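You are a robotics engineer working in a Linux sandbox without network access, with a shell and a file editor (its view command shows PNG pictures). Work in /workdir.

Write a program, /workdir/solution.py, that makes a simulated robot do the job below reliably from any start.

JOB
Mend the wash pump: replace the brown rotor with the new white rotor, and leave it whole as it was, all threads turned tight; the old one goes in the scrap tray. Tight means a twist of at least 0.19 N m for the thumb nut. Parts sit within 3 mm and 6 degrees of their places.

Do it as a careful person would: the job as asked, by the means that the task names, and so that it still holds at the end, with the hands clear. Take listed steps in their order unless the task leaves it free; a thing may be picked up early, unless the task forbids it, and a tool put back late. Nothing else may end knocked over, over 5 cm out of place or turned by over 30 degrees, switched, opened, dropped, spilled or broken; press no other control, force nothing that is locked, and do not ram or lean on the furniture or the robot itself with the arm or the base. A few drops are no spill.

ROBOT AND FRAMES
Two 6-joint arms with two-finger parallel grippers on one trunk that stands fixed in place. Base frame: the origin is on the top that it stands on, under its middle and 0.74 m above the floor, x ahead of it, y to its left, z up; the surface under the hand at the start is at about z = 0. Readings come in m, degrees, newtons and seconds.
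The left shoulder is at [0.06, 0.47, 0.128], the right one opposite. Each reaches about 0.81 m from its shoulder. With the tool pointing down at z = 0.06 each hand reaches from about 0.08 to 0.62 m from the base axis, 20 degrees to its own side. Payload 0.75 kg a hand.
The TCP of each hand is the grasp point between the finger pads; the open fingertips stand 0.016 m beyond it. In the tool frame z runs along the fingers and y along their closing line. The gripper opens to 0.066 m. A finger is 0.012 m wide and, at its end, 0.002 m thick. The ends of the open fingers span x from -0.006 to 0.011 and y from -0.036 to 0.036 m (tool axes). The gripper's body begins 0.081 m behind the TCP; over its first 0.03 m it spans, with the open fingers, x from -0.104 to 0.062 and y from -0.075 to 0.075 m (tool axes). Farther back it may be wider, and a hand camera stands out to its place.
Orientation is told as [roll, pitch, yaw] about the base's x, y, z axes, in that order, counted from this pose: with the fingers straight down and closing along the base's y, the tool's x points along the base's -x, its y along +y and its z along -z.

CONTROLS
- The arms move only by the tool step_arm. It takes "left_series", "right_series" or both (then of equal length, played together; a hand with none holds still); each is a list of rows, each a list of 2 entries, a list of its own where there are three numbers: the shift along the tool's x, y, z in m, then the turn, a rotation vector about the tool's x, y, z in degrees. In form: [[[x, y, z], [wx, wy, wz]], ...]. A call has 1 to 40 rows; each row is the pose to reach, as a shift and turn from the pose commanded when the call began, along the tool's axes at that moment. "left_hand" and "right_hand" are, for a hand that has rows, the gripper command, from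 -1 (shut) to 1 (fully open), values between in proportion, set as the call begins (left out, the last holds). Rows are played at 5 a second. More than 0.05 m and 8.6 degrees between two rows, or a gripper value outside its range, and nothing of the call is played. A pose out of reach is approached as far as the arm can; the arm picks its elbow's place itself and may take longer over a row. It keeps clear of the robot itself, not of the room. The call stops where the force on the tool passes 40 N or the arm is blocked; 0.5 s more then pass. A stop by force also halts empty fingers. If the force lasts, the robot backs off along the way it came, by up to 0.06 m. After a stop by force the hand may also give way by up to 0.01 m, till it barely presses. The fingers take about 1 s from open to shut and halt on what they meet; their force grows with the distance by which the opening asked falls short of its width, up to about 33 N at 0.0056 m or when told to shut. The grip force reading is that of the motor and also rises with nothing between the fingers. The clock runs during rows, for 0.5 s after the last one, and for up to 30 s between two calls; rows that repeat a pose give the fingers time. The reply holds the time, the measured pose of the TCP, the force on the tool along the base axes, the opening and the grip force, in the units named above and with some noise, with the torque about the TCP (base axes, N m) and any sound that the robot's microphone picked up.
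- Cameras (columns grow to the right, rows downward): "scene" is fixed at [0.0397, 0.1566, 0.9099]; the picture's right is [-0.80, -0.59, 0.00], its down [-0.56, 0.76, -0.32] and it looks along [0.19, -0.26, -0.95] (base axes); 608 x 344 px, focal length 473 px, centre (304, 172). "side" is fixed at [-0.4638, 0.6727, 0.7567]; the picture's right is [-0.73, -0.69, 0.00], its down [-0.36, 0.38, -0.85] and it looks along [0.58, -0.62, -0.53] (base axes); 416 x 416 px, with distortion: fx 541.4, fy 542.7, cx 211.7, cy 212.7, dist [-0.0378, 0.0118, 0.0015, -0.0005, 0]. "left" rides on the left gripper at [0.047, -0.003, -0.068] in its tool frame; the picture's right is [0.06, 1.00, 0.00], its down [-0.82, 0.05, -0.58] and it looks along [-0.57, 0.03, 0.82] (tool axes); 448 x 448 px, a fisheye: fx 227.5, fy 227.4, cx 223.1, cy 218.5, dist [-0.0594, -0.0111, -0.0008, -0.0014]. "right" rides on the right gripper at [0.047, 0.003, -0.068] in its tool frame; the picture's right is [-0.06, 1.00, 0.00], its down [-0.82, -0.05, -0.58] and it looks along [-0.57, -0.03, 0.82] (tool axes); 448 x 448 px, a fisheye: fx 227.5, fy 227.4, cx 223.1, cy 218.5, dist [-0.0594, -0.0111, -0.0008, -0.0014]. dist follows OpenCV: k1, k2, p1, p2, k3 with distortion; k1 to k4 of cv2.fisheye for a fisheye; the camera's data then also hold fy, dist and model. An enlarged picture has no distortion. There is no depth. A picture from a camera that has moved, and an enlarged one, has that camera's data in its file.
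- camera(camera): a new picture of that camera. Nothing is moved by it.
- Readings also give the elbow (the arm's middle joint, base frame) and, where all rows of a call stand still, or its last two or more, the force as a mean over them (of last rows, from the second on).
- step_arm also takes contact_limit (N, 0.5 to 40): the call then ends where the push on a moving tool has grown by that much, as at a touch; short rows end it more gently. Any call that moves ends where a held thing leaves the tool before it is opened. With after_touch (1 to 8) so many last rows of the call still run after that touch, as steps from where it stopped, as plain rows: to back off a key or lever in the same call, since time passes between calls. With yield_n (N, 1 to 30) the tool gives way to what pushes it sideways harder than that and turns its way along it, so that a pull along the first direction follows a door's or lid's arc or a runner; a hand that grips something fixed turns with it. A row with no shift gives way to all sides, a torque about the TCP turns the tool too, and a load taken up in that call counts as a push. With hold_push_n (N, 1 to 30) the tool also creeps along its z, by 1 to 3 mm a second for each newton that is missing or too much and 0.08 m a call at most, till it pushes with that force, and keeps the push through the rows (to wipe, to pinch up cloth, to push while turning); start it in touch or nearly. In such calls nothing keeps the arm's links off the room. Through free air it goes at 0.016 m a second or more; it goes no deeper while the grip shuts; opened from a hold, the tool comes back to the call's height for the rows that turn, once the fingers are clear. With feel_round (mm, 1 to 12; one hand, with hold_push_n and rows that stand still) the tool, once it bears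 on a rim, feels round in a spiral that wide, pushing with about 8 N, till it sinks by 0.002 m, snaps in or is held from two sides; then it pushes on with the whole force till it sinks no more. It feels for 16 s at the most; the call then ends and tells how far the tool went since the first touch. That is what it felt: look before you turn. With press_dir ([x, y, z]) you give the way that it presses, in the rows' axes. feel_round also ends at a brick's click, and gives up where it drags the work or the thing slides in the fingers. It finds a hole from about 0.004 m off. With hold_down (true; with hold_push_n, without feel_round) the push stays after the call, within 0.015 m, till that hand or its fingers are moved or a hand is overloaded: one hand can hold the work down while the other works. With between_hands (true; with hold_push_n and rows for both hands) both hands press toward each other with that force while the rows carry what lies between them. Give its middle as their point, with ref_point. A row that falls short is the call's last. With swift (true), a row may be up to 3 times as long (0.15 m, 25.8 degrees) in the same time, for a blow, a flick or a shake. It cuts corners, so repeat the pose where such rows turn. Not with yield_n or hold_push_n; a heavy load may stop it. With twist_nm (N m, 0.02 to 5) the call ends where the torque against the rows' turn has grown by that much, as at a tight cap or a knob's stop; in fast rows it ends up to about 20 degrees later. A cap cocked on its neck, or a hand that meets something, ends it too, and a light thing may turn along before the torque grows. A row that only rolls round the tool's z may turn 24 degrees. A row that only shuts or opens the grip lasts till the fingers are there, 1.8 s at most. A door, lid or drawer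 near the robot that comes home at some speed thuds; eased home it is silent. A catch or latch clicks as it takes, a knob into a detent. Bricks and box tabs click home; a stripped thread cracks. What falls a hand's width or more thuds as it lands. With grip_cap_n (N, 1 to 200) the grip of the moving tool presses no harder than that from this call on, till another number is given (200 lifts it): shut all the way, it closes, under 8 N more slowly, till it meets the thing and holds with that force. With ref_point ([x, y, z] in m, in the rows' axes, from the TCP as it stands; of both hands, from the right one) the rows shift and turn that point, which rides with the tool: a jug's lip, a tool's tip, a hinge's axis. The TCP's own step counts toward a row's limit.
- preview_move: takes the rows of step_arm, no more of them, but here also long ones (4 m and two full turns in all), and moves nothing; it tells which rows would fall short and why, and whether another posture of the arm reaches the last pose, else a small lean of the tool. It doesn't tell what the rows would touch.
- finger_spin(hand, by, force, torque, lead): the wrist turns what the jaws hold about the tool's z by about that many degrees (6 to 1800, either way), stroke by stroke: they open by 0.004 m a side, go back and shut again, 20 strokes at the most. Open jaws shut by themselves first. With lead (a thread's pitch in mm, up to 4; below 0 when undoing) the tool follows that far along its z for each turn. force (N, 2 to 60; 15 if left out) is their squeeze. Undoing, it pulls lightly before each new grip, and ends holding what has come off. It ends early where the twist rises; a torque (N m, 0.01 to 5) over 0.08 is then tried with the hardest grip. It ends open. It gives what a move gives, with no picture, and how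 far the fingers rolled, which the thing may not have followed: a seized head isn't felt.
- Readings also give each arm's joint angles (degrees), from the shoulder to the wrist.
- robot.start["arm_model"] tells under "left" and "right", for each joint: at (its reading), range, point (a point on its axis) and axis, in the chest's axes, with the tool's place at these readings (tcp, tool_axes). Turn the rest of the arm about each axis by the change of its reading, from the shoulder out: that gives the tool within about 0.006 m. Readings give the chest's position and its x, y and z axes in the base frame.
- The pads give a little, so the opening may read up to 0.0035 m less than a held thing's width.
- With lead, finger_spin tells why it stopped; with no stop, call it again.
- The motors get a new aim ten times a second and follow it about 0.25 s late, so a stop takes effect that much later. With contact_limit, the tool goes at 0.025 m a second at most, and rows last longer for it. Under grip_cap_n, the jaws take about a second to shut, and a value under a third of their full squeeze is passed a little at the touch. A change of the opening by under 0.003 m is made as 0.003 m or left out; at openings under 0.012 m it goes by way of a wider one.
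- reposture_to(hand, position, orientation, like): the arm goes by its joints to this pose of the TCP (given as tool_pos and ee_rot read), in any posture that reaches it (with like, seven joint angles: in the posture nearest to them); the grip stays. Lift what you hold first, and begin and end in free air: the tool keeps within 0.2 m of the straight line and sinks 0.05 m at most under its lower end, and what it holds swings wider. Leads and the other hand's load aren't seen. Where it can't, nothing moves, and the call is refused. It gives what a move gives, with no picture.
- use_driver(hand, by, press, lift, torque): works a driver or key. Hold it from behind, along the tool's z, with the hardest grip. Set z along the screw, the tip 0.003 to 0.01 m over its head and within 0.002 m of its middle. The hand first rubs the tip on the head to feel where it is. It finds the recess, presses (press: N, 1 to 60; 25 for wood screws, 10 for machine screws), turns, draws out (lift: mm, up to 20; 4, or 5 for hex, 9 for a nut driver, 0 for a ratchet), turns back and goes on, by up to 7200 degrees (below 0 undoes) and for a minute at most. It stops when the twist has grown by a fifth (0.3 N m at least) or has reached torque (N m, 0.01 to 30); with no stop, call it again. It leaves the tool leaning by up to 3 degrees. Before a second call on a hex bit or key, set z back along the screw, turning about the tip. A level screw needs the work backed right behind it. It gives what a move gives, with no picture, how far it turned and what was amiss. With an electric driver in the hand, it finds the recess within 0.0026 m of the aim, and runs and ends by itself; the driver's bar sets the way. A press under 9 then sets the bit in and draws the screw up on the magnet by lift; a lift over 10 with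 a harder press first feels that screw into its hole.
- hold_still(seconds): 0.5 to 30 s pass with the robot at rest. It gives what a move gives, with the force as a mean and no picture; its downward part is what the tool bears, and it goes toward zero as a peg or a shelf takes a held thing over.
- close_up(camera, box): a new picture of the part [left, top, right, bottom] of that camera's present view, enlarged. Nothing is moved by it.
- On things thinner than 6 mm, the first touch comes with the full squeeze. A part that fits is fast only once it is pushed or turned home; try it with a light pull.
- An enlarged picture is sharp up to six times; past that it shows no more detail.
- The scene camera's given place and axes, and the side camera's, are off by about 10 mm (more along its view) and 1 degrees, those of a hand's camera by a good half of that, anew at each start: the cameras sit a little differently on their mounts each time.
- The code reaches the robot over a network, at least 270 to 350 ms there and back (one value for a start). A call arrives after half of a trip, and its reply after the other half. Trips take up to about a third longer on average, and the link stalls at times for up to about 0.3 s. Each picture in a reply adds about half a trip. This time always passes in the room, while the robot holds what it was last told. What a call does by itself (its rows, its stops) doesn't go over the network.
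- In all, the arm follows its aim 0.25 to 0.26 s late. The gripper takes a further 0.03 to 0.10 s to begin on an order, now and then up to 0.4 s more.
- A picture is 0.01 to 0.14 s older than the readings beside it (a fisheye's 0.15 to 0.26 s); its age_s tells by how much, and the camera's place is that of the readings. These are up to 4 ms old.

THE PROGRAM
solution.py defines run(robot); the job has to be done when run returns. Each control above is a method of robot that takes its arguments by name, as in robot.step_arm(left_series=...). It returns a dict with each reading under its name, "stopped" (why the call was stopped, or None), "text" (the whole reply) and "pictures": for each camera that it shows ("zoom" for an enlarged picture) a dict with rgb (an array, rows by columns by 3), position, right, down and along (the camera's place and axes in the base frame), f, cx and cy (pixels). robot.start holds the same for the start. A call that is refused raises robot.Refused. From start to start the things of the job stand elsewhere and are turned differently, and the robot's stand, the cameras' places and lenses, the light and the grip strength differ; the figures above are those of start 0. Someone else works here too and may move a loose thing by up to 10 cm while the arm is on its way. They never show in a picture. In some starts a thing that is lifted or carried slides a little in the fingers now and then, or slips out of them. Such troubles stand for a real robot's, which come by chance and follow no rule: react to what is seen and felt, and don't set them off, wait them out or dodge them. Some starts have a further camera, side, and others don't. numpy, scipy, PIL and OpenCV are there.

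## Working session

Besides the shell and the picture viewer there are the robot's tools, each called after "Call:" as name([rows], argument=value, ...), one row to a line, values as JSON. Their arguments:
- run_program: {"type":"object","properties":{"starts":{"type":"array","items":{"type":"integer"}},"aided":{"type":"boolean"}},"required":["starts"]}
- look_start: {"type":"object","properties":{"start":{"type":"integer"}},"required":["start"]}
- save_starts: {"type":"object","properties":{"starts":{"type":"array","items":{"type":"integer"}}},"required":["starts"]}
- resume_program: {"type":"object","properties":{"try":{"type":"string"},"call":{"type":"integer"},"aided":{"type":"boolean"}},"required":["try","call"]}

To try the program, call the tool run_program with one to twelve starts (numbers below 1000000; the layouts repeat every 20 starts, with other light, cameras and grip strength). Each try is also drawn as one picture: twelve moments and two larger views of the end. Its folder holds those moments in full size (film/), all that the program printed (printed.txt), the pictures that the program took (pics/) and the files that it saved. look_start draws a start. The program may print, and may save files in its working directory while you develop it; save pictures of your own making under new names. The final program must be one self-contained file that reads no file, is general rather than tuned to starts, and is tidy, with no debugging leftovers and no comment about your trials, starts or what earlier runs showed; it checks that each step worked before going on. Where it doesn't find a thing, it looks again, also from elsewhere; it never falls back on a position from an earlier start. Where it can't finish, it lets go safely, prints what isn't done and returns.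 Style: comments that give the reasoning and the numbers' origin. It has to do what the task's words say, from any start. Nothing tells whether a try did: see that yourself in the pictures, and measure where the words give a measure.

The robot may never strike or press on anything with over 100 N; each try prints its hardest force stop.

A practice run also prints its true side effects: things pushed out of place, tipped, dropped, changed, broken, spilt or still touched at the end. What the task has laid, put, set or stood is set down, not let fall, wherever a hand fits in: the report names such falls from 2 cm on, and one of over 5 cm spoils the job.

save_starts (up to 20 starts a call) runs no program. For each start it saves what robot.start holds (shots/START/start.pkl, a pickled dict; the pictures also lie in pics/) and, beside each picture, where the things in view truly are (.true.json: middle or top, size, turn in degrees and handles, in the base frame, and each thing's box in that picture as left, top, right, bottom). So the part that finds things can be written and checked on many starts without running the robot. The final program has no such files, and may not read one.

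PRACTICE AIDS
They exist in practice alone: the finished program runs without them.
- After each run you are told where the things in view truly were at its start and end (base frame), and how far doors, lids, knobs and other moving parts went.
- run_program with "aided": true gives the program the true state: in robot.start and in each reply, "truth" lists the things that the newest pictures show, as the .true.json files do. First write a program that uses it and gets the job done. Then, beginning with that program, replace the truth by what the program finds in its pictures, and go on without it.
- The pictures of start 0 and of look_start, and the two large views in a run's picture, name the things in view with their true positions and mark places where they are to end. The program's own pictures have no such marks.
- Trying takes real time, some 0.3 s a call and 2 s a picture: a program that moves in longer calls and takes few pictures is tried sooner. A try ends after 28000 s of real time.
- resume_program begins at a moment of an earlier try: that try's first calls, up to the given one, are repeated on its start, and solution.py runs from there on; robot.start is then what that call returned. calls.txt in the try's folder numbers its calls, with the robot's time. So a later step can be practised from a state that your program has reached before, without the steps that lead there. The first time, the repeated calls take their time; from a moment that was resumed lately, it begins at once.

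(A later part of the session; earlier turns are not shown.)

```bash
cd /workdir && cat src/10_geometry.py src/20_picture.py
```

```text
from functools import partial

import cv2
import numpy as np
from scipy.spatial.transform import Rotation

# ---------------------------------------------------------------------------
# Frames. Lengths are in mm and angles in degrees; a pose is a 4 x 4 matrix.
# ---------------------------------------------------------------------------

UP = np.array([0.0, 0.0, 1.0])
FINGERS_DOWN = np.diag([-1.0, 1.0, -1.0])   # the tool's axes at roll = pitch = yaw = 0


def turn(vector):
    return cv2.Rodrigues(np.radians(np.array(vector, float)))[0]


def turn_vector(matrix):
    return Rotation.from_matrix(matrix[:3, :3]).as_rotvec(degrees=True)


def pose(place=(0, 0, 0), axes=np.eye(3)):
    matrix = np.eye(4)
    matrix[:3, :3], matrix[:3, 3] = axes, place
    return matrix


def inverse(matrix):
    return pose(-matrix[:3, :3].T @ matrix[:3, 3], matrix[:3, :3].T)


def carry(matrix, points):
    return np.asarray(points, float) @ matrix[:3, :3].T + matrix[:3, 3]


def nudge(six):
    """The pose for a shift and a rotation vector."""
    return pose(six[:3], turn(six[3:]))


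def six_of(matrix):
    return np.r_[matrix[:3, 3], turn_vector(matrix)]


def gap(target, actual):
    """The shift and the turn, in the outer frame's axes, that lead from one pose to another."""
    return np.r_[target[:3, 3] - actual[:3, 3], turn_vector(target[:3, :3] @ actual[:3, :3].T)]


def bridged(matrix, six):
    return pose(matrix[:3, 3] + six[:3], turn(six[3:]) @ matrix[:3, :3])


def pointing_down(place, yaw=0.0):
    return pose(place, turn([0, 0, yaw]) @ FINGERS_DOWN)


def shifted(matrix, by):
    return pose(matrix[:3, 3] + by, matrix[:3, :3])


def upright(place, yaw=0.0):
    return pose(place, turn([0, 0, yaw]))


def yaw_of(matrix):
    """The yaw of a part or of a tool that points down; both have y level."""
    return np.degrees(np.arctan2(-matrix[0, 1], matrix[1, 1]))


def tilt_of(matrix):
    return np.degrees(np.arccos(min(1.0, abs(matrix[2, 2]))))


def unit(vectors):
    vectors = np.asarray(vectors, float)
    return vectors / (np.linalg.norm(vectors, axis=-1, keepdims=True) + 1e-12)


def length(vector):
    return float(np.linalg.norm(vector))


def swing(start, end):
    """The shortest rotation that takes one direction to another."""
    axis = np.cross(start, end)
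    return turn(unit(axis) * np.degrees(np.arctan2(length(axis), np.dot(start, end))))


# ---------------------------------------------------------------------------
# Pictures, and fitting a known outline to their edges.
# ---------------------------------------------------------------------------

# Each edge is sought in the mix of red, green and blue that shows it best.
LIGHT, YELLOW, RED, BLUE = range(4)
MIXES = np.array([[1 / 3, 1 / 3, 1 / 3], [0.5, 0.5, -1], [1, -1, 0], [-1, 0, 1]], np.float32)


def bench_grey(rgb):
    """The colour of the grey bench, which fills much of any wide picture."""
    pixels = rgb[::3, ::3].reshape(-1, 3).astype(float)
    top = pixels.max(1)
    grey = pixels[(top > 60) & (top - pixels.min(1) < 0.2 * top)]
    return np.median(grey, axis=0) if len(grey) > 50 else np.full(3, 120.0)


class Picture:
    """A picture in units of the bench's grey, with its lens."""

    def __init__(self, data, grey):
        self.rgb = (data["rgb"] / grey).astype(np.float32)
        self.mixes = self.rgb @ MIXES.T
        self.size = np.array(self.rgb.shape[1::-1])
        self.told = pose(1000 * np.asarray(data["position"]),
                         turn(turn_vector(np.stack([data[k] for k in ("right", "down", "along")], 1))))
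        self.focal = np.array([data["f"], data.get("fy", data["f"])])
        self.centre = np.array([data["cx"], data["cy"]]) - 0.5   # pixel centres lie at halves
        self.fisheye = data["dist"] if data.get("model") == "fisheye" else None
        self.pose = self.told   # where the camera truly was, as far as that is known

    def bend(self, angle):
        k = self.fisheye
        return angle * (1 + k[0] * angle ** 2 + k[1] * angle ** 4 + k[2] * angle ** 6 + k[3] * angle ** 8)

    def pixels(self, points):
        """Where points in the camera's frame appear."""
        points = np.asarray(points, float)
        if self.fisheye is None:
            flat = points[..., :2] / np.maximum(points[..., 2:], 1e-3)
        else:
            out = np.linalg.norm(points[..., :2], axis=-1, keepdims=True) + 1e-9
            angle = np.arctan2(out, points[..., 2:])
            flat = points[..., :2] / out * np.where(angle < 1.3, self.bend(angle), 9.0)   # the formula folds back far out
        return flat * self.focal + self.centre

    def rays(self, pixels):
        """The directions, in the camera's frame, that pixels look along."""
        flat = (np.asarray(pixels, float) - self.centre) / self.focal
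        if self.fisheye is None:
            return unit(np.concatenate([flat, np.ones_like(flat[..., :1])], -1))
        angles = np.linspace(0, 1.3, 200)
        angle = np.interp(np.linalg.norm(flat, axis=-1, keepdims=True), self.bend(angles), angles)
        return np.concatenate([unit(flat) * np.sin(angle), np.cos(angle)], -1)

    def inside(self, pixels, border=2):
        within = ((pixels >= border) & (pixels <= self.size - 1 - border)).all(-1)
        if self.fisheye is not None:   # its picture is round, and the rim's edge is no edge of a thing
            within &= np.linalg.norm(pixels - self.centre, axis=-1) < self.size[0] / 2 - border
        return within

    def sample(self, image, pixels):
        grid = pixels.reshape(len(pixels), -1, 2).astype(np.float32)
        values = cv2.remap(image, grid[..., 0], grid[..., 1], cv2.INTER_LINEAR, borderMode=cv2.BORDER_REPLICATE)
        return values.reshape(pixels.shape[:-1] + image.shape[2:])

    def read(self, image, points):
        """An image's values at points of the room, and which of these are in view."""
        pixels = self.pixels(carry(inverse(self.pose), points))
        return self.sample(image, pixels), self.inside(pixels)

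    def tint(self, name):
        """1 where the picture has a colour, else 0. Hues are taken relative to brightness."""
        light, _, red, blue = np.moveaxis(cv2.GaussianBlur(self.mixes, (0, 0), 0.6), -1, 0)
        warm, red = -blue / (light + 0.03), red / (light + 0.03)
        surround = cv2.medianBlur(np.clip(100 * light, 0, 255).astype(np.uint8), 71) / 100
        return {"yellow": (warm > 0.7) & (red < 0.6 * warm),    # brass, the label and the tray: warm 1.2
                "red": (red > 0.45) & (red > 0.6 * warm),       # the motor's coil: red 0.8
                "tan": (warm > 0.3) & (warm < 0.9) & (red < 0.6 * warm),
                "blue": warm < -0.35,
                "white": (light > np.maximum(1.1, 1.25 * surround)) & (np.abs(warm) < 0.3),   # the new rotor: light 1.5
                "black": (light < 0.45) & (np.abs(warm) < 0.4),
                "grey": (light > 0.5) & (light < 1.3) & (np.abs(warm) < 0.2) & (np.abs(red) < 0.12)
                }[name].astype(np.float32)


# An outline is an array with a row for each edge point: its place, the edge's
# direction, the direction to the side where the mix is higher, the mix, the
# least step that counts as an edge, and 1 if either side may be the higher.

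def edge_rows(points, along, higher, mix, step, either=False):
    rows = np.zeros((len(points), 12))
    rows[:, :3], rows[:, 3:6], rows[:, 6:9], rows[:, 9:] = points, along, higher, (mix, step, either)
    return rows


def line(start, end, higher, mix=LIGHT, step=0.1, either=False, spacing=2.0):
    start, end = np.array(start, float), np.array(end, float)
    count = max(2, int(length(end - start) / spacing))
    points = start + np.outer((np.arange(count) + 0.5) / count, end - start)
    return edge_rows(points, unit(end - start), higher, mix, step, either)


def circle(centre, radius, inner, mix=LIGHT, step=0.1, count=60, toward=None, span=90):
    """A level circle. inner is +1 where its inside is higher, -1 where lower, 0 if not known.

    With toward, only the arc within span degrees of that direction is given.
    """
    angles = np.arange(count) * 2 * np.pi / count
    out = np.stack([np.cos(angles), np.sin(angles), 0 * angles], 1)
    if toward is not None:
        out = out[out[:, :2] @ unit(toward[:2]) >= np.cos(np.radians(span))]
    return edge_rows(centre + radius * out, np.cross(UP, out), -out * (inner or 1), mix, step, inner == 0)


def flanks(start, end, radius, eye, inner, mix=LIGHT, step=0.1):
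    """The two sides of a rod as the eye sees them."""
    start, end = np.array(start, float), np.array(end, float)
    axis = unit(end - start)
    to_eye = eye - start - axis * (axis @ (eye - start))
    rows = [np.zeros((0, 12))]
    for side in (-1, 1) if length(to_eye) > 1.3 * radius else ():
        out = turn(axis * side * np.degrees(np.arccos(radius / length(to_eye)))) @ unit(to_eye)
        rows.append(line(start + radius * out, end + radius * out, -out * (inner or 1), mix, step, inner == 0, 1.5))
    return np.vstack(rows)


def drum(radius, low, high, eye, inner, mix=LIGHT, step=0.1, y=0.0):
    """The silhouette of an upright cylinder: the far rim of a face that shows, else its near rim."""
    to_eye = eye - (0, y, 0)
    wall = np.degrees(np.arccos(min(1.0, radius / (length(to_eye[:2]) + 1e-6))))
    rows = [flanks((0, y, low), (0, y, high), radius, eye, inner, mix, step)]
    for z, shows in ((low, eye[2] < low), (high, eye[2] > high)):
        rows.append(circle((0, y, z), radius, inner, mix, step, int(20 + 2.5 * radius),
                           -to_eye if shows else to_eye, 180 - wall if shows else wall))
    return np.vstack(rows)


def hidden(points, eye, solids, beyond=False):
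    """Which points lie behind solids, or with beyond, in front of them.

    Solids are upright slabs with round ends: (x0, y0, x1, y1, radius, low, high).
    """
    covered = np.zeros(len(points), bool)
    ray = points - eye if beyond else eye - points
    rise = np.where(np.abs(ray[:, 2]) < 1e-6, 1e-6, ray[:, 2])
    for x0, y0, x1, y1, radius, low, high in solids:
        ends = np.clip((np.array([[low], [high]]) - points[:, 2]) / rise, 0, 1)
        shares = np.linspace(ends[0], ends[1], 16)
        flat = points[:, :2] + shares[..., None] * ray[:, :2] - (x0, y0)
        spine = np.array([x1 - x0, y1 - y0], float)
        flat = flat - np.clip(flat @ spine / (spine @ spine + 1e-9), 0, 1)[..., None] * spine
        covered |= (np.linalg.norm(flat, axis=-1).min(0) < radius) & (np.abs(ends[1] - ends[0]) > 1e-4)
    return covered


def distances(points, solids):
    """How far points lie outside solids."""
    least = np.full(len(points), np.inf)
    for x0, y0, x1, y1, radius, low, high in solids:
        flat, spine = points[:, :2] - (x0, y0), np.array([x1 - x0, y1 - y0], float)
        flat = flat - np.clip(flat @ spine / (spine @ spine + 1e-9), 0, 1)[:, None] * spine
        outside = np.stack([np.linalg.norm(flat, axis=1) - radius, np.maximum(low - points[:, 2], points[:, 2] - high)])
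        least = np.minimum(least, np.linalg.norm(np.maximum(outside, 0), axis=0) + np.minimum(outside.max(0), 0))
    return least


def in_picture(picture, rows, view):
    """Pixels of an outline under the pose view, and the normals toward the higher side."""
    points = carry(view, rows[:, :3])
    pixels = picture.pixels(points)
    along = unit(picture.pixels(points + 0.1 * rows[:, 3:6] @ view[:3, :3].T) - pixels)
    higher = picture.pixels(points + 0.1 * rows[:, 6:9] @ view[:3, :3].T) - pixels
    normals = along[:, ::-1] * (1, -1)
    return pixels, normals * np.sign((normals * higher).sum(1))[:, None]


def best_shift(picture, rows, view, reach):
    """The shift in the picture, within reach pixels, that lays most of an outline on edges."""
    pixels, normals = in_picture(picture, rows, view)
    smooth = cv2.GaussianBlur(picture.mixes, (0, 0), 1.5)
    slopes = [cv2.Sobel(smooth, cv2.CV_32F, *order, ksize=3, scale=0.5) for order in ((1, 0), (0, 1))]
    steps = np.arange(-reach, reach + 1, 2 if reach > 12 else 1)
    shifts = np.stack(np.meshgrid(steps, steps), -1).reshape(-1, 2)
    votes = np.zeros(len(shifts))
    for pixel, normal, (mix, step, either) in zip(pixels, normals, rows[:, 9:]):
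        at = np.rint(pixel + shifts).astype(int)
        seen = picture.inside(at)
        x, y = at[seen].T
        rise = normal[0] * slopes[0][y, x, int(mix)] + normal[1] * slopes[1][y, x, int(mix)]
        beside = np.abs(normal[1] * slopes[0][y, x, int(mix)] - normal[0] * slopes[1][y, x, int(mix)])
        votes[seen] += np.clip(((np.abs(rise) if either else rise) - 1.5 * beside) / (2 * step), 0, 1)
    votes *= 1 - 0.1 * (shifts ** 2).sum(1) / reach ** 2   # of two like places, the nearer
    return shifts[np.argmax(votes)]


def nearest_edges(picture, rows, pixels, normals, spread):
    """How far along each normal the edge lies, and whether there is one."""
    offsets = np.arange(-2.5 * spread - 2, 2.5 * spread + 2.01, 0.5)
    along = normals[:, ::-1] * (1, -1)
    grid = pixels[:, None] + offsets[:, None] * normals[:, None]
    values = sum(picture.sample(picture.mixes, grid + k * along[:, None]) for k in (-1, 0, 1)) / 3
    values = np.take_along_axis(values, rows[:, 9].astype(int)[:, None, None], 2)[..., 0]
    rises = (values[:, 6:] + values[:, 5:-1] - values[:, 1:-5] - values[:, :-6]) / 2
    rises = np.where(rows[:, 11:] > 0, np.abs(rises), rises) / rows[:, 10:11]
    before, here, after = rises[:, :-2], rises[:, 1:-1], rises[:, 2:]
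    offsets = offsets[4:-4]
    worth = np.where((here >= before) & (here > after) & (here > 1), np.sqrt(np.abs(here)), 0)
    best = np.argmax(worth * np.exp(-0.5 * (offsets / spread) ** 2), 1)
    pick = np.arange(len(rows)), best
    vertex = 0.5 * (before[pick] - after[pick]) / np.minimum(before[pick] - 2 * here[pick] + after[pick], -1e-6)
    return offsets[best] + 0.5 * np.clip(vertex, -1, 1), worth[pick] > 0


class Fit:
    """The pose of a known outline in the camera's frame.

    outline(view) gives the edge points that can be seen under that pose. slack
    tells how far off the guess may be (shift and turn in the part's own axes,
    one standard deviation). The guess is first moved bodily by up to reach
    pixels, then drawn to ever nearer edges by robust least squares. The true
    edges may stray from the outline by rough millimetres, as a knurl does.
    """

    def __init__(self, picture, outline, guess, slack, reach, rough):
        self.view, self.share, self.count = guess, 0.0, 0
        stray = max(1.0, rough * picture.focal[0] / length(guess[:3, 3]))
        self.doubt = np.array(slack, float)
        prior = np.diag(1 / np.maximum(self.doubt, 1e-4) ** 2)
        state = np.zeros(6)
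        for spread in ([None, 8] if reach else []) + [max(spread, 1.5 * stray - 0.5) for spread in (6, 4, 3, 2, 1.5, 1, 1)]:
            rows = outline(self.view)
            pixels, normals = in_picture(picture, rows, self.view)
            seen = picture.inside(pixels, 3)
            if seen.sum() < 8:
                self.share = 0.0
                return
            rows, pixels, normals = rows[seen], pixels[seen], normals[seen]
            if spread is None:
                gaps, found = normals @ best_shift(picture, rows, self.view, reach), np.ones(len(rows), bool)
            else:
                gaps, found = nearest_edges(picture, rows, pixels, normals, spread)
            targets = pixels + gaps[:, None] * normals

            def misses(six):
                return ((picture.pixels(carry(guess @ nudge(six), rows[:, :3])) - targets) * normals).sum(1)

            for _ in range(4):
                miss = misses(state)
                slope = np.stack([(misses(state + 1e-3 * e) - miss) / 1e-3 for e in np.eye(6)], 1)
                # Neighbouring points share their errors, so each counts as good to about a pixel.
                weight = found / (1 + (miss / (0.5 * (spread or 99))) ** 2) / (spread or 3) ** 2
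                normal = slope.T @ (weight[:, None] * slope) + prior
                state = state - np.linalg.solve(normal, slope.T @ (weight * miss) + prior @ state)
            self.view = guess @ nudge(state)
            self.rows, self.targets, self.miss = rows, targets, misses(state)
            self.matched = found & (np.abs(self.miss) < 1.2 * stray)
            self.count, self.share = int(self.matched.sum()), float(self.matched.mean())
            self.covariance = np.linalg.inv(normal)
            self.doubt = np.sqrt(np.diag(self.covariance))


def best_fit(picture, outline, guess, slack, reach=0, depths=(0,), rough=0.1):
    """A fit that is sought farther afield, and from nearer and farther guesses, while too few edges match."""
    best = Fit(picture, outline, guess, slack, 0, rough)
    for depth in depths:
        if best.share < 0.8 and (reach or depth):
            fit = Fit(picture, outline, shifted(guess, depth * unit(guess[:3, 3])), slack, reach, rough)
            best = fit if fit.share > best.share else best
    return best
```

```bash
cd /workdir && cat src/30_parts.py; cat dev/rig3.py; cat dev/b.sh; cat dev/track.py dev/tt.py dev/lf.py dev/vf.py dev/ed.py
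```

```text
# ---------------------------------------------------------------------------
# The fingers and the pump's parts, as measured from enlarged pictures.
# ---------------------------------------------------------------------------

TIP = 15.0   # how far the fingertips stand beyond the TCP


def finger_outline(width):
    """The end of each finger and the two edges that run back from it, in the tool's frame."""
    rows = []
    for side in (-1, 1):
        y = side * width / 2
        rows += [line((-1, y, TIP), (7.3, y, TIP), (0, -side, 0), spacing=0.6),
                 line((-2.2, y + 0.1 * side, TIP - 1), (-9.7, y + 2.13 * side, TIP - 22), (0, -side, 0), spacing=1),
                 line((8.33, y + 2.38 * side, TIP - 1), (12.55, y + 11.35 * side, TIP - 22), (1, 0, 0), spacing=1)]
    return np.vstack(rows)


def behind_fingers(points, width):
    """Which points, in the tool's frame with the eye's place first, the fingers hide."""
    eye, points = points[0], points[1:]
    covered = np.zeros(len(points), bool)
    for z in np.arange(TIP + 0.5, -45, -2.0):
        back = TIP - z
        x, y, _ = (eye + (points - eye) * ((z - eye[2]) / np.maximum(points[:, 2:] - eye[2], 1e-3))).T
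        covered |= ((points[:, 2] > z) & (x > -3 - 0.36 * back) & (x < 9.3 + 0.2 * back)
                    & (np.abs(y) > width / 2 - 0.8 + 0.1 * back) & (np.abs(y) < width / 2 + 3.2 + 0.45 * back))
    return covered


def hand_points(width):
    """Points all over the fingers, the camera and the gripper's body, in the tool's frame."""
    points = []
    for back in np.arange(0, 96, 6):
        inner, outer = width / 2 + 0.1 * back, min(width / 2 + 2.5 + 0.43 * back, 75)
        points += [(x, side * y, TIP - back) for side in (-1, 1) for y in (inner, (inner + outer) / 2, outer)
                   for x in np.linspace(-2 - 0.36 * back, 8.3 + 0.2 * back, 3)]
    points += [(x, y, z) for x in (32, 47, 64) for y in (-15, 0, 15) for z in (-60, -72)]
    points += [(x, y, -81) for x in np.linspace(-104, 62, 15) for y in np.linspace(-75, 75, 13)]
    points += [(x, y, z) for x in np.linspace(-104, 70, 6) for y in np.linspace(-75, 75, 6) for z in (-111, -150)]
    return np.array(points)


class Thing:
    """Something with known edges and a known bulk, and the pose at which it was last seen."""

    solids = []
    rough = 0.1   # how far its true edges stray from the outline

    def __init__(self, name, pose=None):
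        self.name, self.pose = name, pose

    def edges(self, eye):
        raise NotImplementedError

    def outline(self, eye):
        rows = self.edges(eye)
        cores = [(*spine, radius - 0.8, low + 0.8, high - 0.8) for *spine, radius, low, high in self.solids]
        return rows[~hidden(rows[:, :3], eye, cores)]

    def refined(self, picture, view):
        return view

    @property
    def span(self):
        """How far it reaches from its axis."""
        return max(np.hypot(x, y) + radius for x0, y0, x1, y1, radius, _, _ in self.solids for x, y in ((x0, y0), (x1, y1)))

    def skin(self, margin=0.0):
        """Points round the rims of the solids."""
        round_about = circle((0, 0, 0), 1, 1, count=16)[:, :3]
        return np.vstack([(x, y, z) + (radius + margin) * round_about for x0, y0, x1, y1, radius, low, high in self.solids
                          for x, y in {(x0, y0), (x1, y1)} for z in (low, high)])


class Leaflet(Thing):
    """An A3 board that leans back by 27 degrees. The origin is in the middle of its foot, x away from the robot."""

    # Steps that stand 15 mm proud of its face and sides, since only the fixed camera measures it.
    solids = [(x, -205, x, 205, 20, 0, min(2 * x + 10, 280)) for x in range(5, 200, 14)]


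class Plate(Thing):
    """The fixed plate with its cradle. The origin is on the bench under the rotor, x toward the outlet."""

    solids = [(-66, y, 66, y, 9, 0, 8) for y in np.linspace(-66, 66, 12)] + [(-28, y, 28, y, 9, 0, 26) for y in (-36, 36)]

    def outline(self, eye):
        """The yellow label, the four screws and the black cradle."""
        rows = [line((-73.2, -50, 8), (-73.2, 50, 8), (1, 0, 0), YELLOW, 0.25),
                line((-61.1, -50, 8), (-61.1, 50, 8), (-1, 0, 0), YELLOW, 0.25)]
        for side in (-1, 1):
            rows.append(line((-72, 50 * side, 8), (-63, 50 * side, 8), (0, -side, 0), YELLOW, 0.25, spacing=1))
            z = 8 if side * eye[1] > 44.6 else 26   # the foot of a wall that faces the eye, else its top
            rows.append(line((-36, 44.6 * side, z), (36, 44.6 * side, z), (0, side, 0), LIGHT, 0.15))
            for end in (-1, 1):
                rows.append(circle((66 * end, 66 * side, 8.5), 4.05, -1, LIGHT, 0.08, 24))
                z = 8 if end * eye[0] > 36.6 else 26
                rows.append(line((36.6 * end, 32 * side, z), (36.6 * end, 44 * side, z), (end, 0, 0), LIGHT, 0.15, spacing=1))
        return np.vstack(rows)


STUDS = (52.0, -52.0)   # their y on the motor


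class Motor(Thing):
    """The motor, which lies loose in the cradle with about 0.6 mm of play. Its frame is like the plate's."""

    solids = ([(0, 0, 0, 0, 31, 44, 58), (0, -52, 0, 52, 10, 52, 58), (0, 0, 0, 0, 18.2, 58, 63),
               (-40, -10, -40, 10, 10.5, 12, 42), (-25, -10, -25, 10, 10.5, 12, 42), (-60, -7, -60, 7, 4, 28, 32)]
              + [(0, y, 0, y, 3, 58, 102) for y in STUDS])

    def edges(self, eye):
        """The red seal, the sides of the red coil, and the studs."""
        rows = [circle((0, 0, 58), 27.63, 1, RED, 0.1, 70), circle((0, 0, 58), 24.97, -1, RED, 0.1, 70)]
        for y in STUDS:
            side = np.sign(y)
            if side * eye[1] < 17:
                rows.append(line((-46, 20.7 * side, 38.6), (-26, 20.7 * side, 38.6), (0, -side, 0), RED, 0.1, spacing=1))
            rows.append(flanks((0, y, 60), (0, y, 90), 2.85, eye, 0, LIGHT, 0.04))
        return np.vstack(rows)


class Stud(Thing):
    """The bright end of a stud, where it stands out of the black housing; the origin is in its tip."""

    solids = [(0, 0, 0, 0, 3, -12, 0)]

    def outline(self, eye):
        return np.vstack([flanks((0, 0, -11), (0, 0, -6), 2.95, eye, 1), flanks((0, 0, -6), (0, 0, -1), 2.95, eye, 1),
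                          circle((0, 0, -0.6), 2.9, 1, count=36, toward=-eye, span=80)])


class Part(Thing):
    """A part that comes off. Its frame has the origin in its foot and z up its axis.

    radius and height are those of the round body that the fingers take, waist is
    where their tips go, seat is the foot's height in the pump, and entry tells how
    far above its seat the part first meets what guides it.
    """

    symmetry = 0      # the least spin after which it looks the same; 0 for any
    grip = None       # while it is held: its pose in the tool's frame

    @property
    def middle(self):
        return carry(self.pose, (0, 0, self.height / 2))

    @property
    def level(self):
        """Its pose without the degree or so of tilt that a fit leaves."""
        return upright(self.middle - self.height / 2 * UP, yaw_of(self.pose))

    def hold(self, lean, spin):
        """The tool's pose in the part's frame, leaning about the line along which the fingers close."""
        axes = turn([0, 0, spin]) @ turn([0, -lean, 0]) @ FINGERS_DOWN
        return pose((0, 0, self.waist + 3), axes) @ pose((0, 0, 3 - TIP))


class Nut(Part):
    tint, radius, height, waist, seat, entry = "yellow", 12.2, 14, 5.5, 96, 6
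    solids = [(0, 0, 0, 0, 12.2, 3, 14), (0, 0, 0, 0, 7, 0, 3)]
    rough = 0.35

    def edges(self, eye):
        rows = [drum(12.2, 3.4, 13.5, eye, 1, YELLOW, 0.12)]
        if not 0 < eye[2] < 14:
            rows.append(circle((0, 0, 14 * (eye[2] > 0)), 3.2, -1, LIGHT, 0.03, 30))
        if eye[2] < 3:
            rows.append(drum(7, 0, 3, eye, 0, LIGHT, 0.03))
        return np.vstack(rows)


class Ring(Part):
    tint, radius, height, waist, seat, entry = "blue", 23.0, 25, 14, 58, 20
    solids = [(0, 0, 0, 0, 23, 0, 25)]
    symmetry = 60

    def edges(self, eye):
        rows = [drum(22.95, 0.2, 24.5, eye, 1, BLUE, 0.1)]
        if eye[2] > 25:
            rows.append(circle((0, 0, 25), 8.85, -1, BLUE, 0.1, 50, eye, 100))
        elif eye[2] < 0:
            rows.append(circle((0, 0, 0), 19, -1, LIGHT, 0.05, 80, eye, 100))
        return np.vstack(rows)

    def refined(self, picture, view):
        """The spin, from the six dark windows in its wall; they are 19 degrees wide."""
        eye = inverse(view)[:3, 3]
        if length(eye[:2]) < 35:
            return view
        angles = np.degrees(np.arctan2(eye[1], eye[0])) + np.arange(-45, 45.1, 0.5)
        wall = np.array([[turn([0, 0, angle]) @ (23, 0, z) for z in (11, 13.5, 16)] for angle in angles])
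        shade = picture.sample(picture.mixes, picture.pixels(carry(view, wall)))[..., LIGHT].mean(1)
        rise = np.gradient(cv2.GaussianBlur(shade, (0, 0), 1.5).ravel())
        spins = np.arange(-30, 30, 0.5)
        off = (angles - spins[:, None]) % 60 - 30   # from the nearest window's middle
        votes = (np.exp(-(off - 9.5) ** 2 / 2) - np.exp(-(off + 9.5) ** 2 / 2)) @ rise
        return view @ upright((0, 0, 0), spins[np.argmax(votes)])


class Rotor(Part):
    radius, height, waist, seat, entry = 17.0, 46, 37, 32, 31
    solids = [(0, 0, 0, 0, 17, 32, 46), (0, 0, 0, 0, 9.5, 0, 32)]

    def __init__(self, name, tint):
        super().__init__(name)
        self.tint = tint

    def edges(self, eye):
        """The dark stem, the rims of the impeller, which is open at the side, and its eye."""
        inner, mix = (1, LIGHT) if self.tint == "white" else (0, YELLOW)
        rows = [drum(9.5, 0, 31, eye, -1, LIGHT, 0.08)]
        for z, shows in ((45.8, eye[2] > 46), (32.2, eye[2] < 32)):
            rows.append(circle((0, 0, z), 17, inner, mix, 0.04, 64, -eye if shows else eye, 110 if shows else 60))
        if eye[2] > 46:
            rows.append(circle((0, 0, 45.8), 7.4, -1, LIGHT, 0.08, 44, eye, 120))
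        return np.vstack(rows)


class Housing(Part):
    tint, radius, height, waist, seat, entry = "black", 14.6, 56, 41, 58, 44
    solids = [(0, 0, 0, 0, 28.75, 0, 32), (0, 0, 0, 0, 14.9, 32, 56), (0, -52, 0, 52, 2, 0, 30),
              (20, -8.7, 52, -8.7, 9, 8, 25)] + [(0, y, 0, y, 8, 0, 32) for y in STUDS]
    symmetry = 360

    def edges(self, eye):
        rows = np.vstack([drum(28.75, 0, 32, eye, -1), drum(14.85, 33, 55.5, eye, -1),
                          flanks((30, -8.7, 16.5), (52, -8.7, 16.5), 8.9, eye, -1)]
                         + [drum(8, 0, 31.8, eye, -1, y=y) for y in STUDS])
        # Black on black shows no edge, so leave out what has the housing itself behind it.
        cores = [(*spine, radius - 0.8, low + 0.8, high - 0.8) for *spine, radius, low, high in self.solids]
        return rows[~hidden(rows[:, :3], eye, cores, beyond=True)]




# ---- development rig ----
import pickle,time,traceback
np.set_printoptions(precision=2,suppress=True,linewidth=200)
LOG=[]; FITS=[]
_call=Link.call
def _logged(self,name,**k):
    if not LOG: LOG.append(('start',{},self.robot.start))
    t=time.time(); r=_call(self,name,**k); LOG.append((name,k,dict(r,real=time.time()-t)))
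    if r.get('stopped'): note('STOP',name,r['stopped'])
    for l in r['text'].split('\n'):
        if 'sound' in l or 'heard' in l: note('SOUND',l)
    return r
Link.call=_logged
import sys
NOTES=open('notes.txt','w')
_print=print
def print(*a,**k): _print(*a,file=NOTES,flush=True); _print(*a) if not str(a[0]).startswith('#') else None
def note(*a): print(f'#{len(LOG)-1}',*[np.round(x,2) if isinstance(x,(float,np.floating)) else x for x in a])
_picture=Arm.picture
def _pic(self,points=None):
    p=_picture(self,points); p.n=len(LOG)-1; LOG[-1][2]['note']=dict(camera=p.pose,mount=self.mount(),width=self.width,side=self.side,grey=self.grey,fits=[]); return p
Arm.picture=_pic
_fit=Crew.fit
def _f(self,arm,picture,thing,guess,*a,**k):
    f=_fit(self,arm,picture,thing,guess,*a,**k)
    if hasattr(f,'rows'): LOG[picture.n][2]['note']['fits'].append(dict(name=thing.name,view=f.view,rows=f.rows,matched=f.matched,share=f.share,pose=f.pose,guess=guess,plate=self.plate.pose,held=arm.held is thing))
    return f
Crew.fit=_f
def _trace(cls,name):
    f=getattr(cls,name)
    def g(self,*a,**k):
        note(f't={self.link.readings["clock"]:.0f}',name,*[getattr(x,'name',getattr(x,'side','')) for x in a]); return f(self,*a,**k)
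    setattr(cls,name,g)
for _n in TRACE: _trace(Repair,_n)
_init=Repair.__init__
def _i(self,robot): _init(self,robot); JOB.append(self)
JOB=[]; Repair.__init__=_i
_run=run
def run(robot):
    t=time.time()
    try: _run(robot)
    finally:
        print('real',round(time.time()-t),'cpu',round(time.process_time()))
        b=JOB[0].bench; LOG[0][2]['bench']=dict(bare=b.bare,clutter=b.clutter,heights=b.heights)
        pickle.dump(LOG,open('log.pkl','wb'))

# snapshots
import io,zlib,base64
class _P(pickle.Pickler):
    def persistent_id(s,o):
        if isinstance(o,type) and globals().get(o.__name__) is o and o.__name__!='partial' and o.__module__==Link.__module__: return o.__name__
        if isinstance(o,Link): return 'link'
        if isinstance(o,np.ndarray) and o.shape==(448,448,3) or isinstance(o,np.ndarray) and o.shape==(448,448,4): return 'none'
def _snap(job):
    b=io.BytesIO(); _P(b).dump(job.__dict__); return base64.b64encode(zlib.compress(b.getvalue())).decode()
def _restore(job,text):
    class U(pickle.Unpickler):
        def persistent_load(s,i): return job.link if i=='link' else None if i=='none' else globals()[i]
    job.__dict__.update(U(io.BytesIO(zlib.decompress(base64.b64decode(text)))).load())
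SNAPS=[]; RESUME=None; STOP=None; OFFSET=0
_steps=Repair.steps
def _st(self):
    first=0
    if RESUME:
        first=RESUME[0]; _restore(self,RESUME[1]); now=self.link.readings
        for k,r in SINCE:
            self.link.readings=r; arm=self.left if 'left_series' in k else self.right; row=k[arm.side+'_series'][-1]
            arm.aim=arm.reported() if r['stopped'] else arm.aim@nudge(np.r_[1000*np.array(row[0]),row[1]])
        self.link.readings=now
        if 'experiment' in globals(): return [('experiment',lambda:experiment(self) or True)]
    def wrap(i,name,f):
        def g():
            if not SNAPS or SNAPS[-1][0]!=i: SNAPS.append((i,OFFSET+max(0,len(LOG)-1),_snap(self))); note(f't={self.link.readings["clock"]:.0f} STEP {i}',name)
            return f()
        return g
    return [(name,wrap(i,name,f)) for i,(name,f) in enumerate(_steps(self))][first:STOP]
Repair.steps=_st
_run2=run
def run(robot):
    if RESUME:
        st=dict(robot.start if 'left_tool_pos' in robot.start else robot.hold_still(seconds=0.5)); st.update(FIRST); 
        class R:
            start=st; Refused=robot.Refused
            def __getattr__(s,n): return getattr(robot,n)
        r=R()
    try: _run2(r if RESUME else robot)
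    finally: pickle.dump((SNAPS,{k:LOG[0][2][k] for k in ('pictures','arm_model','chest position')}),open('snaps.pkl','wb'))

def true(name,near=None):
    for _,_,r in LOG[::-1]:
        t=r.get('truth')
        if t:
            T=[x for x in (t['things'] if isinstance(t,dict) else t) if name in x['name'] and 'centre' in x]
            if near is not None: T=[x for x in T if abs(1000*x['centre'][1]-near)<30]
            if T: return f"{np.rint(1000*np.array(T[0]['centre'])).astype(int)} y{T[0]['yaw']:.0f} t{T[0]['tilt']}"
cd /workdir; (cat src/*.py; echo "TRACE='calibrate identify lift seat back_off'.split()"; cat dev/rig3.py $1 $2) > solution.py; python -c "import ast;ast.parse(open('solution.py').read())"
exec(open('/workdir/dev/tools.py').read())
LOG=getlog(sys.argv[1]); last={}
for n,(name,k,r) in enumerate(LOG):
    t=r.get('truth')
    if not t: continue
    T=t['things'] if isinstance(t,dict) else t; cnt={}
    for x in T:
        if 'centre' not in x: continue
        c=1000*np.array(x['centre']); key=x['name']
        prev=last.setdefault(key,[])
        if not any(np.linalg.norm(c-p)<3 for p in prev[-2 if key=='thumb nut' else -1:]):
            prev.append(c)
            if n: print(n,r.get('clock'),key,c,x['yaw'],x['tilt'],'| tool',1000*np.array(r.get('left_tool_pos',[0,0,0])))
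# tt.py RUNDIR a b names... : truth per call
exec(open('/workdir/dev/tools.py').read())
LOG=getlog(sys.argv[1]); a,b=int(sys.argv[2]),int(sys.argv[3]); names=sys.argv[4:]
for n in range(a,min(b,len(LOG))):
    name,k,r=LOG[n]; t=r.get('truth')
    if 'left_tool_pos' not in r: continue
    T=(t['things'] if isinstance(t,dict) else t) if t else []
    side='right' if 'right_series' in k else 'left'
    print(n,name[:5],len(k.get(side+'_series',[])),f"{r['clock']:.0f}",1000*np.array(r[side+'_tool_pos']),r[side+'_ee_rot'][2],'w',round(1000*r[side+'_width'],1),'g',r[side+'_grip_force'],'F',r[side+'_contact_force'],'Tz',r[side+'_torque'][2],'|',
      ' '.join(f"{x['name'][-5:]}{np.rint(1000*np.array(x['centre'])).astype(int)} y{x['yaw']:.0f} t{x['tilt']}" for x in T if any(m in x['name'] for m in names) and x.get('centre',[0,0,0])[2]>0.03), 'STOP' if r.get('stopped') else '')
# list fits
exec(open('/workdir/dev/tools.py').read())
LOG=getlog(sys.argv[1]); a,b=int(sys.argv[2]),int(sys.argv[3])
for n in range(a,min(b,len(LOG))):
    note=LOG[n][2].get('note')
    if note:
        for f in sorted(note['fits'],key=lambda f:-f['share'])[:1]:
            if len(sys.argv)>4 and sys.argv[4] not in f['name']: continue
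            print(n,note['side'][0],f['name'][:16].ljust(16),'H' if f['held'] else ' ',f"{f['share']:.2f} {len(f['rows']):3d}",six(inverse(f['plate'])@f['pose']),'  d',gap(f['pose'],f['guess']))
# vf.py RUNDIR COLS SIZE n...  : pictures with their fits
exec(open('/workdir/dev/tools.py').read())
from types import SimpleNamespace as NS
LOG=getlog(sys.argv[1]); cols=int(sys.argv[2]); size=int(sys.argv[3]); I=[]
for n in sys.argv[4:]:
    n=int(n); note=LOG[n][2].get('note')
    p=logpic(LOG,n,note['side'] if note else 'scene'); fits=[NS(**f) for f in note['fits']] if note else []
    fits=sorted(fits,key=lambda f:-f.share)[:1]
    I.append(draw(p,fits,k=size/max(p.size),tag=f'{n} '+' '.join(f'{f.name[:12]} {f.share:.2f}' for f in fits)))
sheet(I,cols)
def sub(f,a,b,n=1):
    f='/workdir/'+f; s=open(f).read(); assert s.count(a)>=1,(f,a); open(f,'w').write(s.replace(a,b) if n==0 else s.replace(a,b,n))
def between(f,a,b,new):
    f='/workdir/'+f; s=open(f).read(); i=s.index(a); j=s.index(b,i) if b else len(s); open(f,'w').write(s[:i]+new+s[j:])
```

```bash
cd /workdir && cat dev/tools.py dev/job.py dev/res.py; ls runs | tail -20; for s in 5 7 12 16; do echo "=== $s"; grep -v -E "stroke|twist " runs/016_start$s/notes.txt | tail -45; done
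```

```text
import json,glob,os,sys,pickle
for f in sorted(glob.glob('/workdir/src/*.py')): exec(compile(open(f).read(),f,'exec'))
np.set_printoptions(precision=2,suppress=True,linewidth=200)
def rundir(run): return glob.glob(f'/workdir/runs/{int(run):03d}_*')[0] if not str(run).startswith('/') else run
def raw(run,n):
    f=glob.glob(f'{rundir(run)}/pics/{n}*.png')[0][:-4]
    d=json.load(open(f+'.json')); d={k:(np.array(v) if isinstance(v,list) else v) for k,v in d.items()}
    d['rgb']=cv2.imread(f+'.png')[:,:,::-1].copy(); return d
def load(run,n,cam='left'): return Picture(raw(run,n),bench_grey(raw(run,'000_'+cam)['rgb']))
def draw(pic,fits=(),k=1,tag='',outl=()):
    im=np.clip(np.sqrt(np.maximum(pic.rgb,0))*170,0,255).astype(np.uint8)[:,:,::-1]; im=cv2.resize(im,None,fx=k,fy=k,interpolation=cv2.INTER_CUBIC)
    def dot(u,c): 
        if np.abs(u).max()<1e4: cv2.circle(im,tuple(np.rint(((u+0.5)*k-0.5)*16).astype(int)),14,c,-1,cv2.LINE_AA,4)
    for f in fits:
        if not hasattr(f,'rows'): continue
        for u,m in zip(pic.pixels(carry(f.view,f.rows[:,:3])),f.matched): dot(u,(0,255,0) if m else (0,0,255))
    for v,P in outl:
        for u in pic.pixels(carry(v,np.array(P)[:,:3])): dot(u,(255,255,0))
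    cv2.putText(im,str(tag),(3,14),0,0.5,(0,255,255),1); return im
def sheet(I,cols=4,out='/workdir/pics/m.png'):
    H=max(i.shape[0] for i in I); W=max(i.shape[1] for i in I)
    I=[np.pad(i,((0,H-i.shape[0]),(0,W-i.shape[1]),(0,0))) for i in I]
    while len(I)%cols: I.append(I[0]*0)
    cv2.imwrite(out,np.vstack([np.hstack(I[i:i+cols]) for i in range(0,len(I),cols)]))
def six(T): return np.r_[T[:3,3],turn_vector(T)]
def getlog(run): return pickle.load(open(rundir(run)+'/log.pkl','rb'))
def logpic(LOG,n,cam='left'):
    r=LOG[n][2]['pictures']; d=r.get('zoom') or r.get(cam) or list(r.values())[0]
    return Picture(d,bench_grey(LOG[0][2]['pictures'][cam]['rgb']))
def notepic(LOG,n):
    note=LOG[n][2]['note']; p=logpic(LOG,n,note['side']); p.camera=note['camera']; p.note=note; p.n=n; return p
def rect(p,c,z,half=36,k=11):
    g=np.arange(-half*k,half*k)/k; X,Y=np.meshgrid(g,g)
    P=np.stack([c[0]-Y,c[1]-X,0*X+z],-1); u=p.pixels(carry(inverse(p.camera),P.reshape(-1,3))).reshape(X.shape+(2,))
    im=np.clip(np.sqrt(np.maximum(p.sample(p.rgb,u),0))*170,0,255).astype(np.uint8)[:,:,::-1].copy()
    for r in range(5,half+1,5):
        for a in range(0,360,90):
            cv2.ellipse(im,(half*k,half*k),(r*k,r*k),0,a-4,a+4,(0,255,0),1)
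    cv2.putText(im,f'{p.n} z{z}',(3,14),0,0.5,(0,255,255),1); return im
from scipy.optimize import least_squares
def fitcirc(pics,c,r,z,inner,mix=0,step=0.05,solids=(),side=0,span=90,fixz=False,tag='',fixc=False):
    x=np.array([c[0],c[1],r,z],float); x0=x.copy()
    for spread in (6,4,2.5,1.5):
        obs=[]
        for p in pics:
            eye=p.camera[:3,3]-[x[0],x[1],0]
            rows=circle(np.array([0,0,x[3]]),x[2],inner,mix,step,90,None if not side else side*eye,span)
            rows=rows[~hidden(rows[:,:3],eye,solids)]
            if len(rows)<5: continue
            v=inverse(p.camera)@pose((x[0],x[1],0)); u,nn=in_picture(p,rows,v); ok=p.inside(u,4)
            if ok.sum()<5: continue
            g,f=nearest_edges(p,rows[ok],u[ok],nn[ok],spread)
            obs.append((p,unit(rows[ok][f][:,:3]*[1,1,0]),(u[ok]+g[:,None]*nn[ok])[f],nn[ok][f]))
        def res(y): return np.concatenate([((p.pixels(carry(inverse(p.camera),d*y[2]+[y[0],y[1],y[3]]))-t)*nn).sum(1) for p,d,t,nn in obs]+[[1000*fixz*(y[3]-z)],1000*fixc*(y[:2]-x0[:2])])
        s=least_squares(res,x,loss='cauchy',f_scale=max(0.7,spread/2)); x=s.x
    print(f'{tag:22s} c {x[:2]} r {x[2]:.2f} z {x[3]:.2f}  n {len(s.fun)} med {np.median(np.abs(s.fun)):.2f}'); return x
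exec(open('/workdir/dev/tools.py').read())
import io,zlib,base64
from types import SimpleNamespace as NS
def restore(run,step):
    S,F=pickle.load(open(rundir(run)+'/snaps.pkl','rb')); i,call,text=[s for s in S if s[0]==step][0]
    LOG=getlog(run); job=Repair(NS(start=LOG[0][2]))
    class U(pickle.Unpickler):
        def persistent_load(s,i): return job.link if i=='link' else None if i=='none' else globals()[i]
    job.__dict__.update(U(io.BytesIO(zlib.decompress(base64.b64decode(text)))).load())
    job.link.readings=[r for _,_,r in LOG[:call-S[0][1]+1] if 'left_tool_pos' in r][-1]
    return job,LOG
def benchmap(job,k=3):
    b=job.bench; im=np.zeros(b.bare.shape+(3,),np.uint8); im[b.bare]=(120,120,120); im[b.clutter]=(0,0,200); im[b.heights>0]=(0,140,255)
    for t in b.known():
        d=distances(carry(inverse(t.pose),GRID.reshape(-1,3)+[0,0,t.solids[0][5]+1]),t.solids).reshape(b.bare.shape); im[d<0]=(255,100,0)
    return cv2.resize(im[::-1,::-1],None,fx=k,fy=k,interpolation=cv2.INTER_NEAREST)
# res.py RUNDIR STEP [CALL] -> dev/resume.py ; prints the call number
import pickle,sys,base64,zlib
S,F=pickle.load(open(sys.argv[1]+'/snaps.pkl','rb')); i,call,text=[s for s in S if s[0]==int(sys.argv[2])][0]
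F['pictures']={k:{**v,'rgb':v['rgb'][::4,::4]} for k,v in F['pictures'].items()}
pack=lambda o:f"pickle.loads(zlib.decompress(base64.b64decode('{base64.b64encode(zlib.compress(pickle.dumps(o))).decode()}')))"
since=[]
if len(sys.argv)>3:
    LOG=pickle.load(open(sys.argv[1]+'/log.pkl','rb')); off=S[0][1]
    since=[(k,{a:b for a,b in r.items() if a not in('pictures','text','truth','note')}) for name,k,r in LOG[call-off+1:int(sys.argv[3])-off+1] if name=='step_arm']; call=int(sys.argv[3])
open('/workdir/dev/resume.py','w').write(f"\nRESUME=({i},'{text}')\nOFFSET={call}\nFIRST={pack(F)}\nSINCE={pack(since)}\n")
print('call',call)
011_start1
012_start12
012_start6
013_start1
014_start1
014_start6
014_start9
015_start6
016_start0
016_start10
016_start12
016_start14
016_start16
016_start18
016_start19
016_start2
016_start3
016_start5
016_start7
016_start9
=== 5
#337 check housing [ 91.66 174.79 -58.9    0.29  -0.4   -0.25]
#345 t=934 lift left housing
#347 t=936 seat left
#360 down housing [ 0.3  -0.5  35.34 -0.07 -0.11 -0.04]
#363 down housing [ 0.19 -0.83 -0.08  0.14 -0.24 -0.25]
#370 check housing [ 0.54 -0.74 -0.17  0.09 -0.12  0.14]
#370 t=1004 STEP 11 screw on the first thumb nut
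#373 check first thumb nut [-21.59 121.55 -95.58  -1.17  -0.95   0.52]
#381 t=1039 lift left first thumb nut
#383 t=1042 seat left 
#384 STOP step_arm stopped in row 8 (left hand): the held thing left the tool; the commanded pose is now the measured one
#384 SOUND heard: thud
the left arm was stopped: stopped in row 8 (left hand): the held thing left the tool; the commanded pose is now the measured one; trying again
#384 t=1045 back_off left
#387 t=1050 identify left first thumb nut 
#391 check first thumb nut [ 37.96 170.18 -97.95  -0.02   0.34   4.61]
#399 t=1087 lift left first thumb nut
#401 t=1090 seat left 
#415 down first thumb nut [ 0.6  -1.52  1.25 -0.81 -1.39 -0.06]
#418 SOUND heard: thud, thud
the fingers have lost the first thumb nut; trying again
#419 t=1152 back_off left
#428 t=1167 identify left first thumb nut 
#431 t=1173 identify left first thumb nut 
#434 t=1179 identify left first thumb nut 
#440 t=1194 identify left first thumb nut 
#446 t=1208 identify left first thumb nut 
#455 t=1234 identify left first thumb nut 
the first thumb nut is nowhere to be seen; trying again
#467 t=1266 back_off right
#469 t=1272 identify left first thumb nut 
#476 t=1288 identify left first thumb nut 
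#480 t=1297 identify left first thumb nut 
#483 t=1301 identify left first thumb nut 
#488 t=1313 identify left first thumb nut 
#505 t=1364 identify left first thumb nut 
the first thumb nut is nowhere to be seen; trying again
#508 t=1373 back_off left
#510 t=1376 identify left first thumb nut 
#516 t=1388 identify left first thumb nut 
#520 t=1396 identify left first thumb nut 
#525 t=1408 identify left first thumb nut 
#542 t=1461 identify left first thumb nut 
Stopped, since the first thumb nut is nowhere to be seen. Not done: screw on the first thumb nut, screw on the second thumb nut, check that the first thumb nut is tight, take the hands away.
real 2184 cpu 80
=== 7
#215 t=602 identify left housing 
#217 t=607 identify left housing 
#219 t=612 identify left housing 
#220 STOP step_arm stopped in row 5 (left hand): the force on the tool passed its limit at 52 N (the readings are from after the stop); the commanded pose is now the measured one
the left arm was stopped: stopped in row 5 (left hand): the force on the tool passed its limit at 52 N (the readings are from after the stop); the commanded pose is now the measured one; trying again
#220 t=614 back_off left
#222 t=617 identify left housing 
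#225 t=621 identify left housing 
#227 t=630 identify left housing 
#232 t=642 identify left housing 
#236 t=651 identify left housing 
#239 t=668 identify left housing 
#245 t=686 identify left housing 
#247 t=691 identify left housing 
#250 t=696 identify left housing 
#251 STOP step_arm stopped in row 5 (left hand): the force on the tool passed its limit at 54 N (the readings are from after the stop); the commanded pose is now the measured one
the left arm was stopped: stopped in row 5 (left hand): the force on the tool passed its limit at 54 N (the readings are from after the stop); the commanded pose is now the measured one; trying again
#251 t=704 back_off left
#253 t=706 identify left housing 
#256 t=710 identify left housing 
#258 t=719 identify left housing 
#263 t=732 identify left housing 
#267 t=741 identify left housing 
#270 t=757 identify left housing 
#276 t=773 identify left housing 
#278 t=778 identify left housing 
#281 t=783 identify left housing 
#282 STOP step_arm stopped in row 5 (left hand): the force on the tool passed its limit at 46 N (the readings are from after the stop); the commanded pose is now the measured one
the left arm was stopped: stopped in row 5 (left hand): the force on the tool passed its limit at 46 N (the readings are from after the stop); the commanded pose is now the measured one; trying again
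#282 t=791 back_off left
#284 t=793 identify left housing 
#287 t=797 identify left housing 
#289 t=806 identify left housing 
#294 t=818 identify left housing 
#298 t=827 identify left housing 
#301 t=842 identify left housing 
#307 t=858 identify left housing 
#309 t=864 identify left housing 
#312 t=868 STEP 6 take off the diffuser ring
the diffuser ring is nowhere to be seen; trying again
#334 t=931 back_off right
the diffuser ring is nowhere to be seen; trying again
#352 t=983 back_off right
Stopped, since the diffuser ring is nowhere to be seen. Not done: take off the diffuser ring, put the brown rotor in the scrap tray, put in the white rotor, put in the diffuser ring, put in the housing, screw on the first thumb nut, screw on the second thumb nut, check that the first thumb nut is tight, take the hands away.
real 1701 cpu 147
=== 12
#-1 t=0 STEP 0 find the pump
#5 t=18 STEP 1 find the white rotor
#7 t=24 calibrate right
#24 t=53 identify right white rotor 
#27 t=65 identify right white rotor 
#32 t=81 identify right white rotor 
#36 t=89 STEP 2 find bare bench for the parts
#38 t=98 calibrate left
#58 t=131 STEP 3 take off the first thumb nut
#103 t=275 lift left first thumb nut
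#118 t=308 STEP 4 take off the second thumb nut
#170 t=493 lift left second thumb nut
#172 STOP step_arm stopped in row 5 (left hand): the held thing left the tool; the commanded pose is now the measured one
the left arm was stopped: stopped in row 5 (left hand): the held thing left the tool; the commanded pose is now the measured one; trying again
#172 t=497 back_off left
#175 t=502 identify left second thumb nut 
#180 t=513 identify left second thumb nut 
#186 t=528 identify left second thumb nut 
#189 t=536 identify left second thumb nut 
#195 t=548 identify left second thumb nut 
the second thumb nut is nowhere to be seen; trying again
#211 t=596 back_off right
#213 t=602 identify left second thumb nut 
#217 t=611 identify left second thumb nut 
#223 t=625 identify left second thumb nut 
#226 t=634 identify left second thumb nut 
#232 t=645 identify left second thumb nut 
the second thumb nut is nowhere to be seen; trying again
#248 t=692 back_off right
#250 t=699 identify left second thumb nut 
#257 t=717 identify left second thumb nut 
#260 t=725 identify left second thumb nut 
#266 t=737 identify left second thumb nut 
#269 t=743 identify left second thumb nut 
#272 t=749 identify left second thumb nut 
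Stopped, since the second thumb nut is nowhere to be seen. Not done: take off the second thumb nut, take off the housing, take off the diffuser ring, put the brown rotor in the scrap tray, put in the white rotor, put in the diffuser ring, put in the housing, screw on the first thumb nut, screw on the second thumb nut, check that the first thumb nut is tight, take the hands away.
real 1433 cpu 57
=== 16
#-1 t=0 STEP 0 find the pump
#3 t=8 STEP 1 find the white rotor
#4 t=8 calibrate right
#20 t=39 identify right white rotor 
#24 t=52 STEP 2 find bare bench for the parts
#26 t=65 calibrate left
#45 t=94 STEP 3 take off the first thumb nut
#85 t=214 lift left first thumb nut
#100 t=246 STEP 4 take off the second thumb nut
#149 t=403 lift left second thumb nut
#164 t=438 STEP 5 take off the housing
#178 t=475 lift left housing
there is no free place for the housing; trying again
#181 t=480 back_off left
there is no free place for the housing; trying again
#181 t=480 back_off left
Stopped, since there is no free place for the housing. Not done: take off the housing, take off the diffuser ring, put the brown rotor in the scrap tray, put in the white rotor, put in the diffuser ring, put in the housing, screw on the first thumb nut, screw on the second thumb nut, check that the first thumb nut is tight, take the hands away.
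real 1075 cpu 31
```

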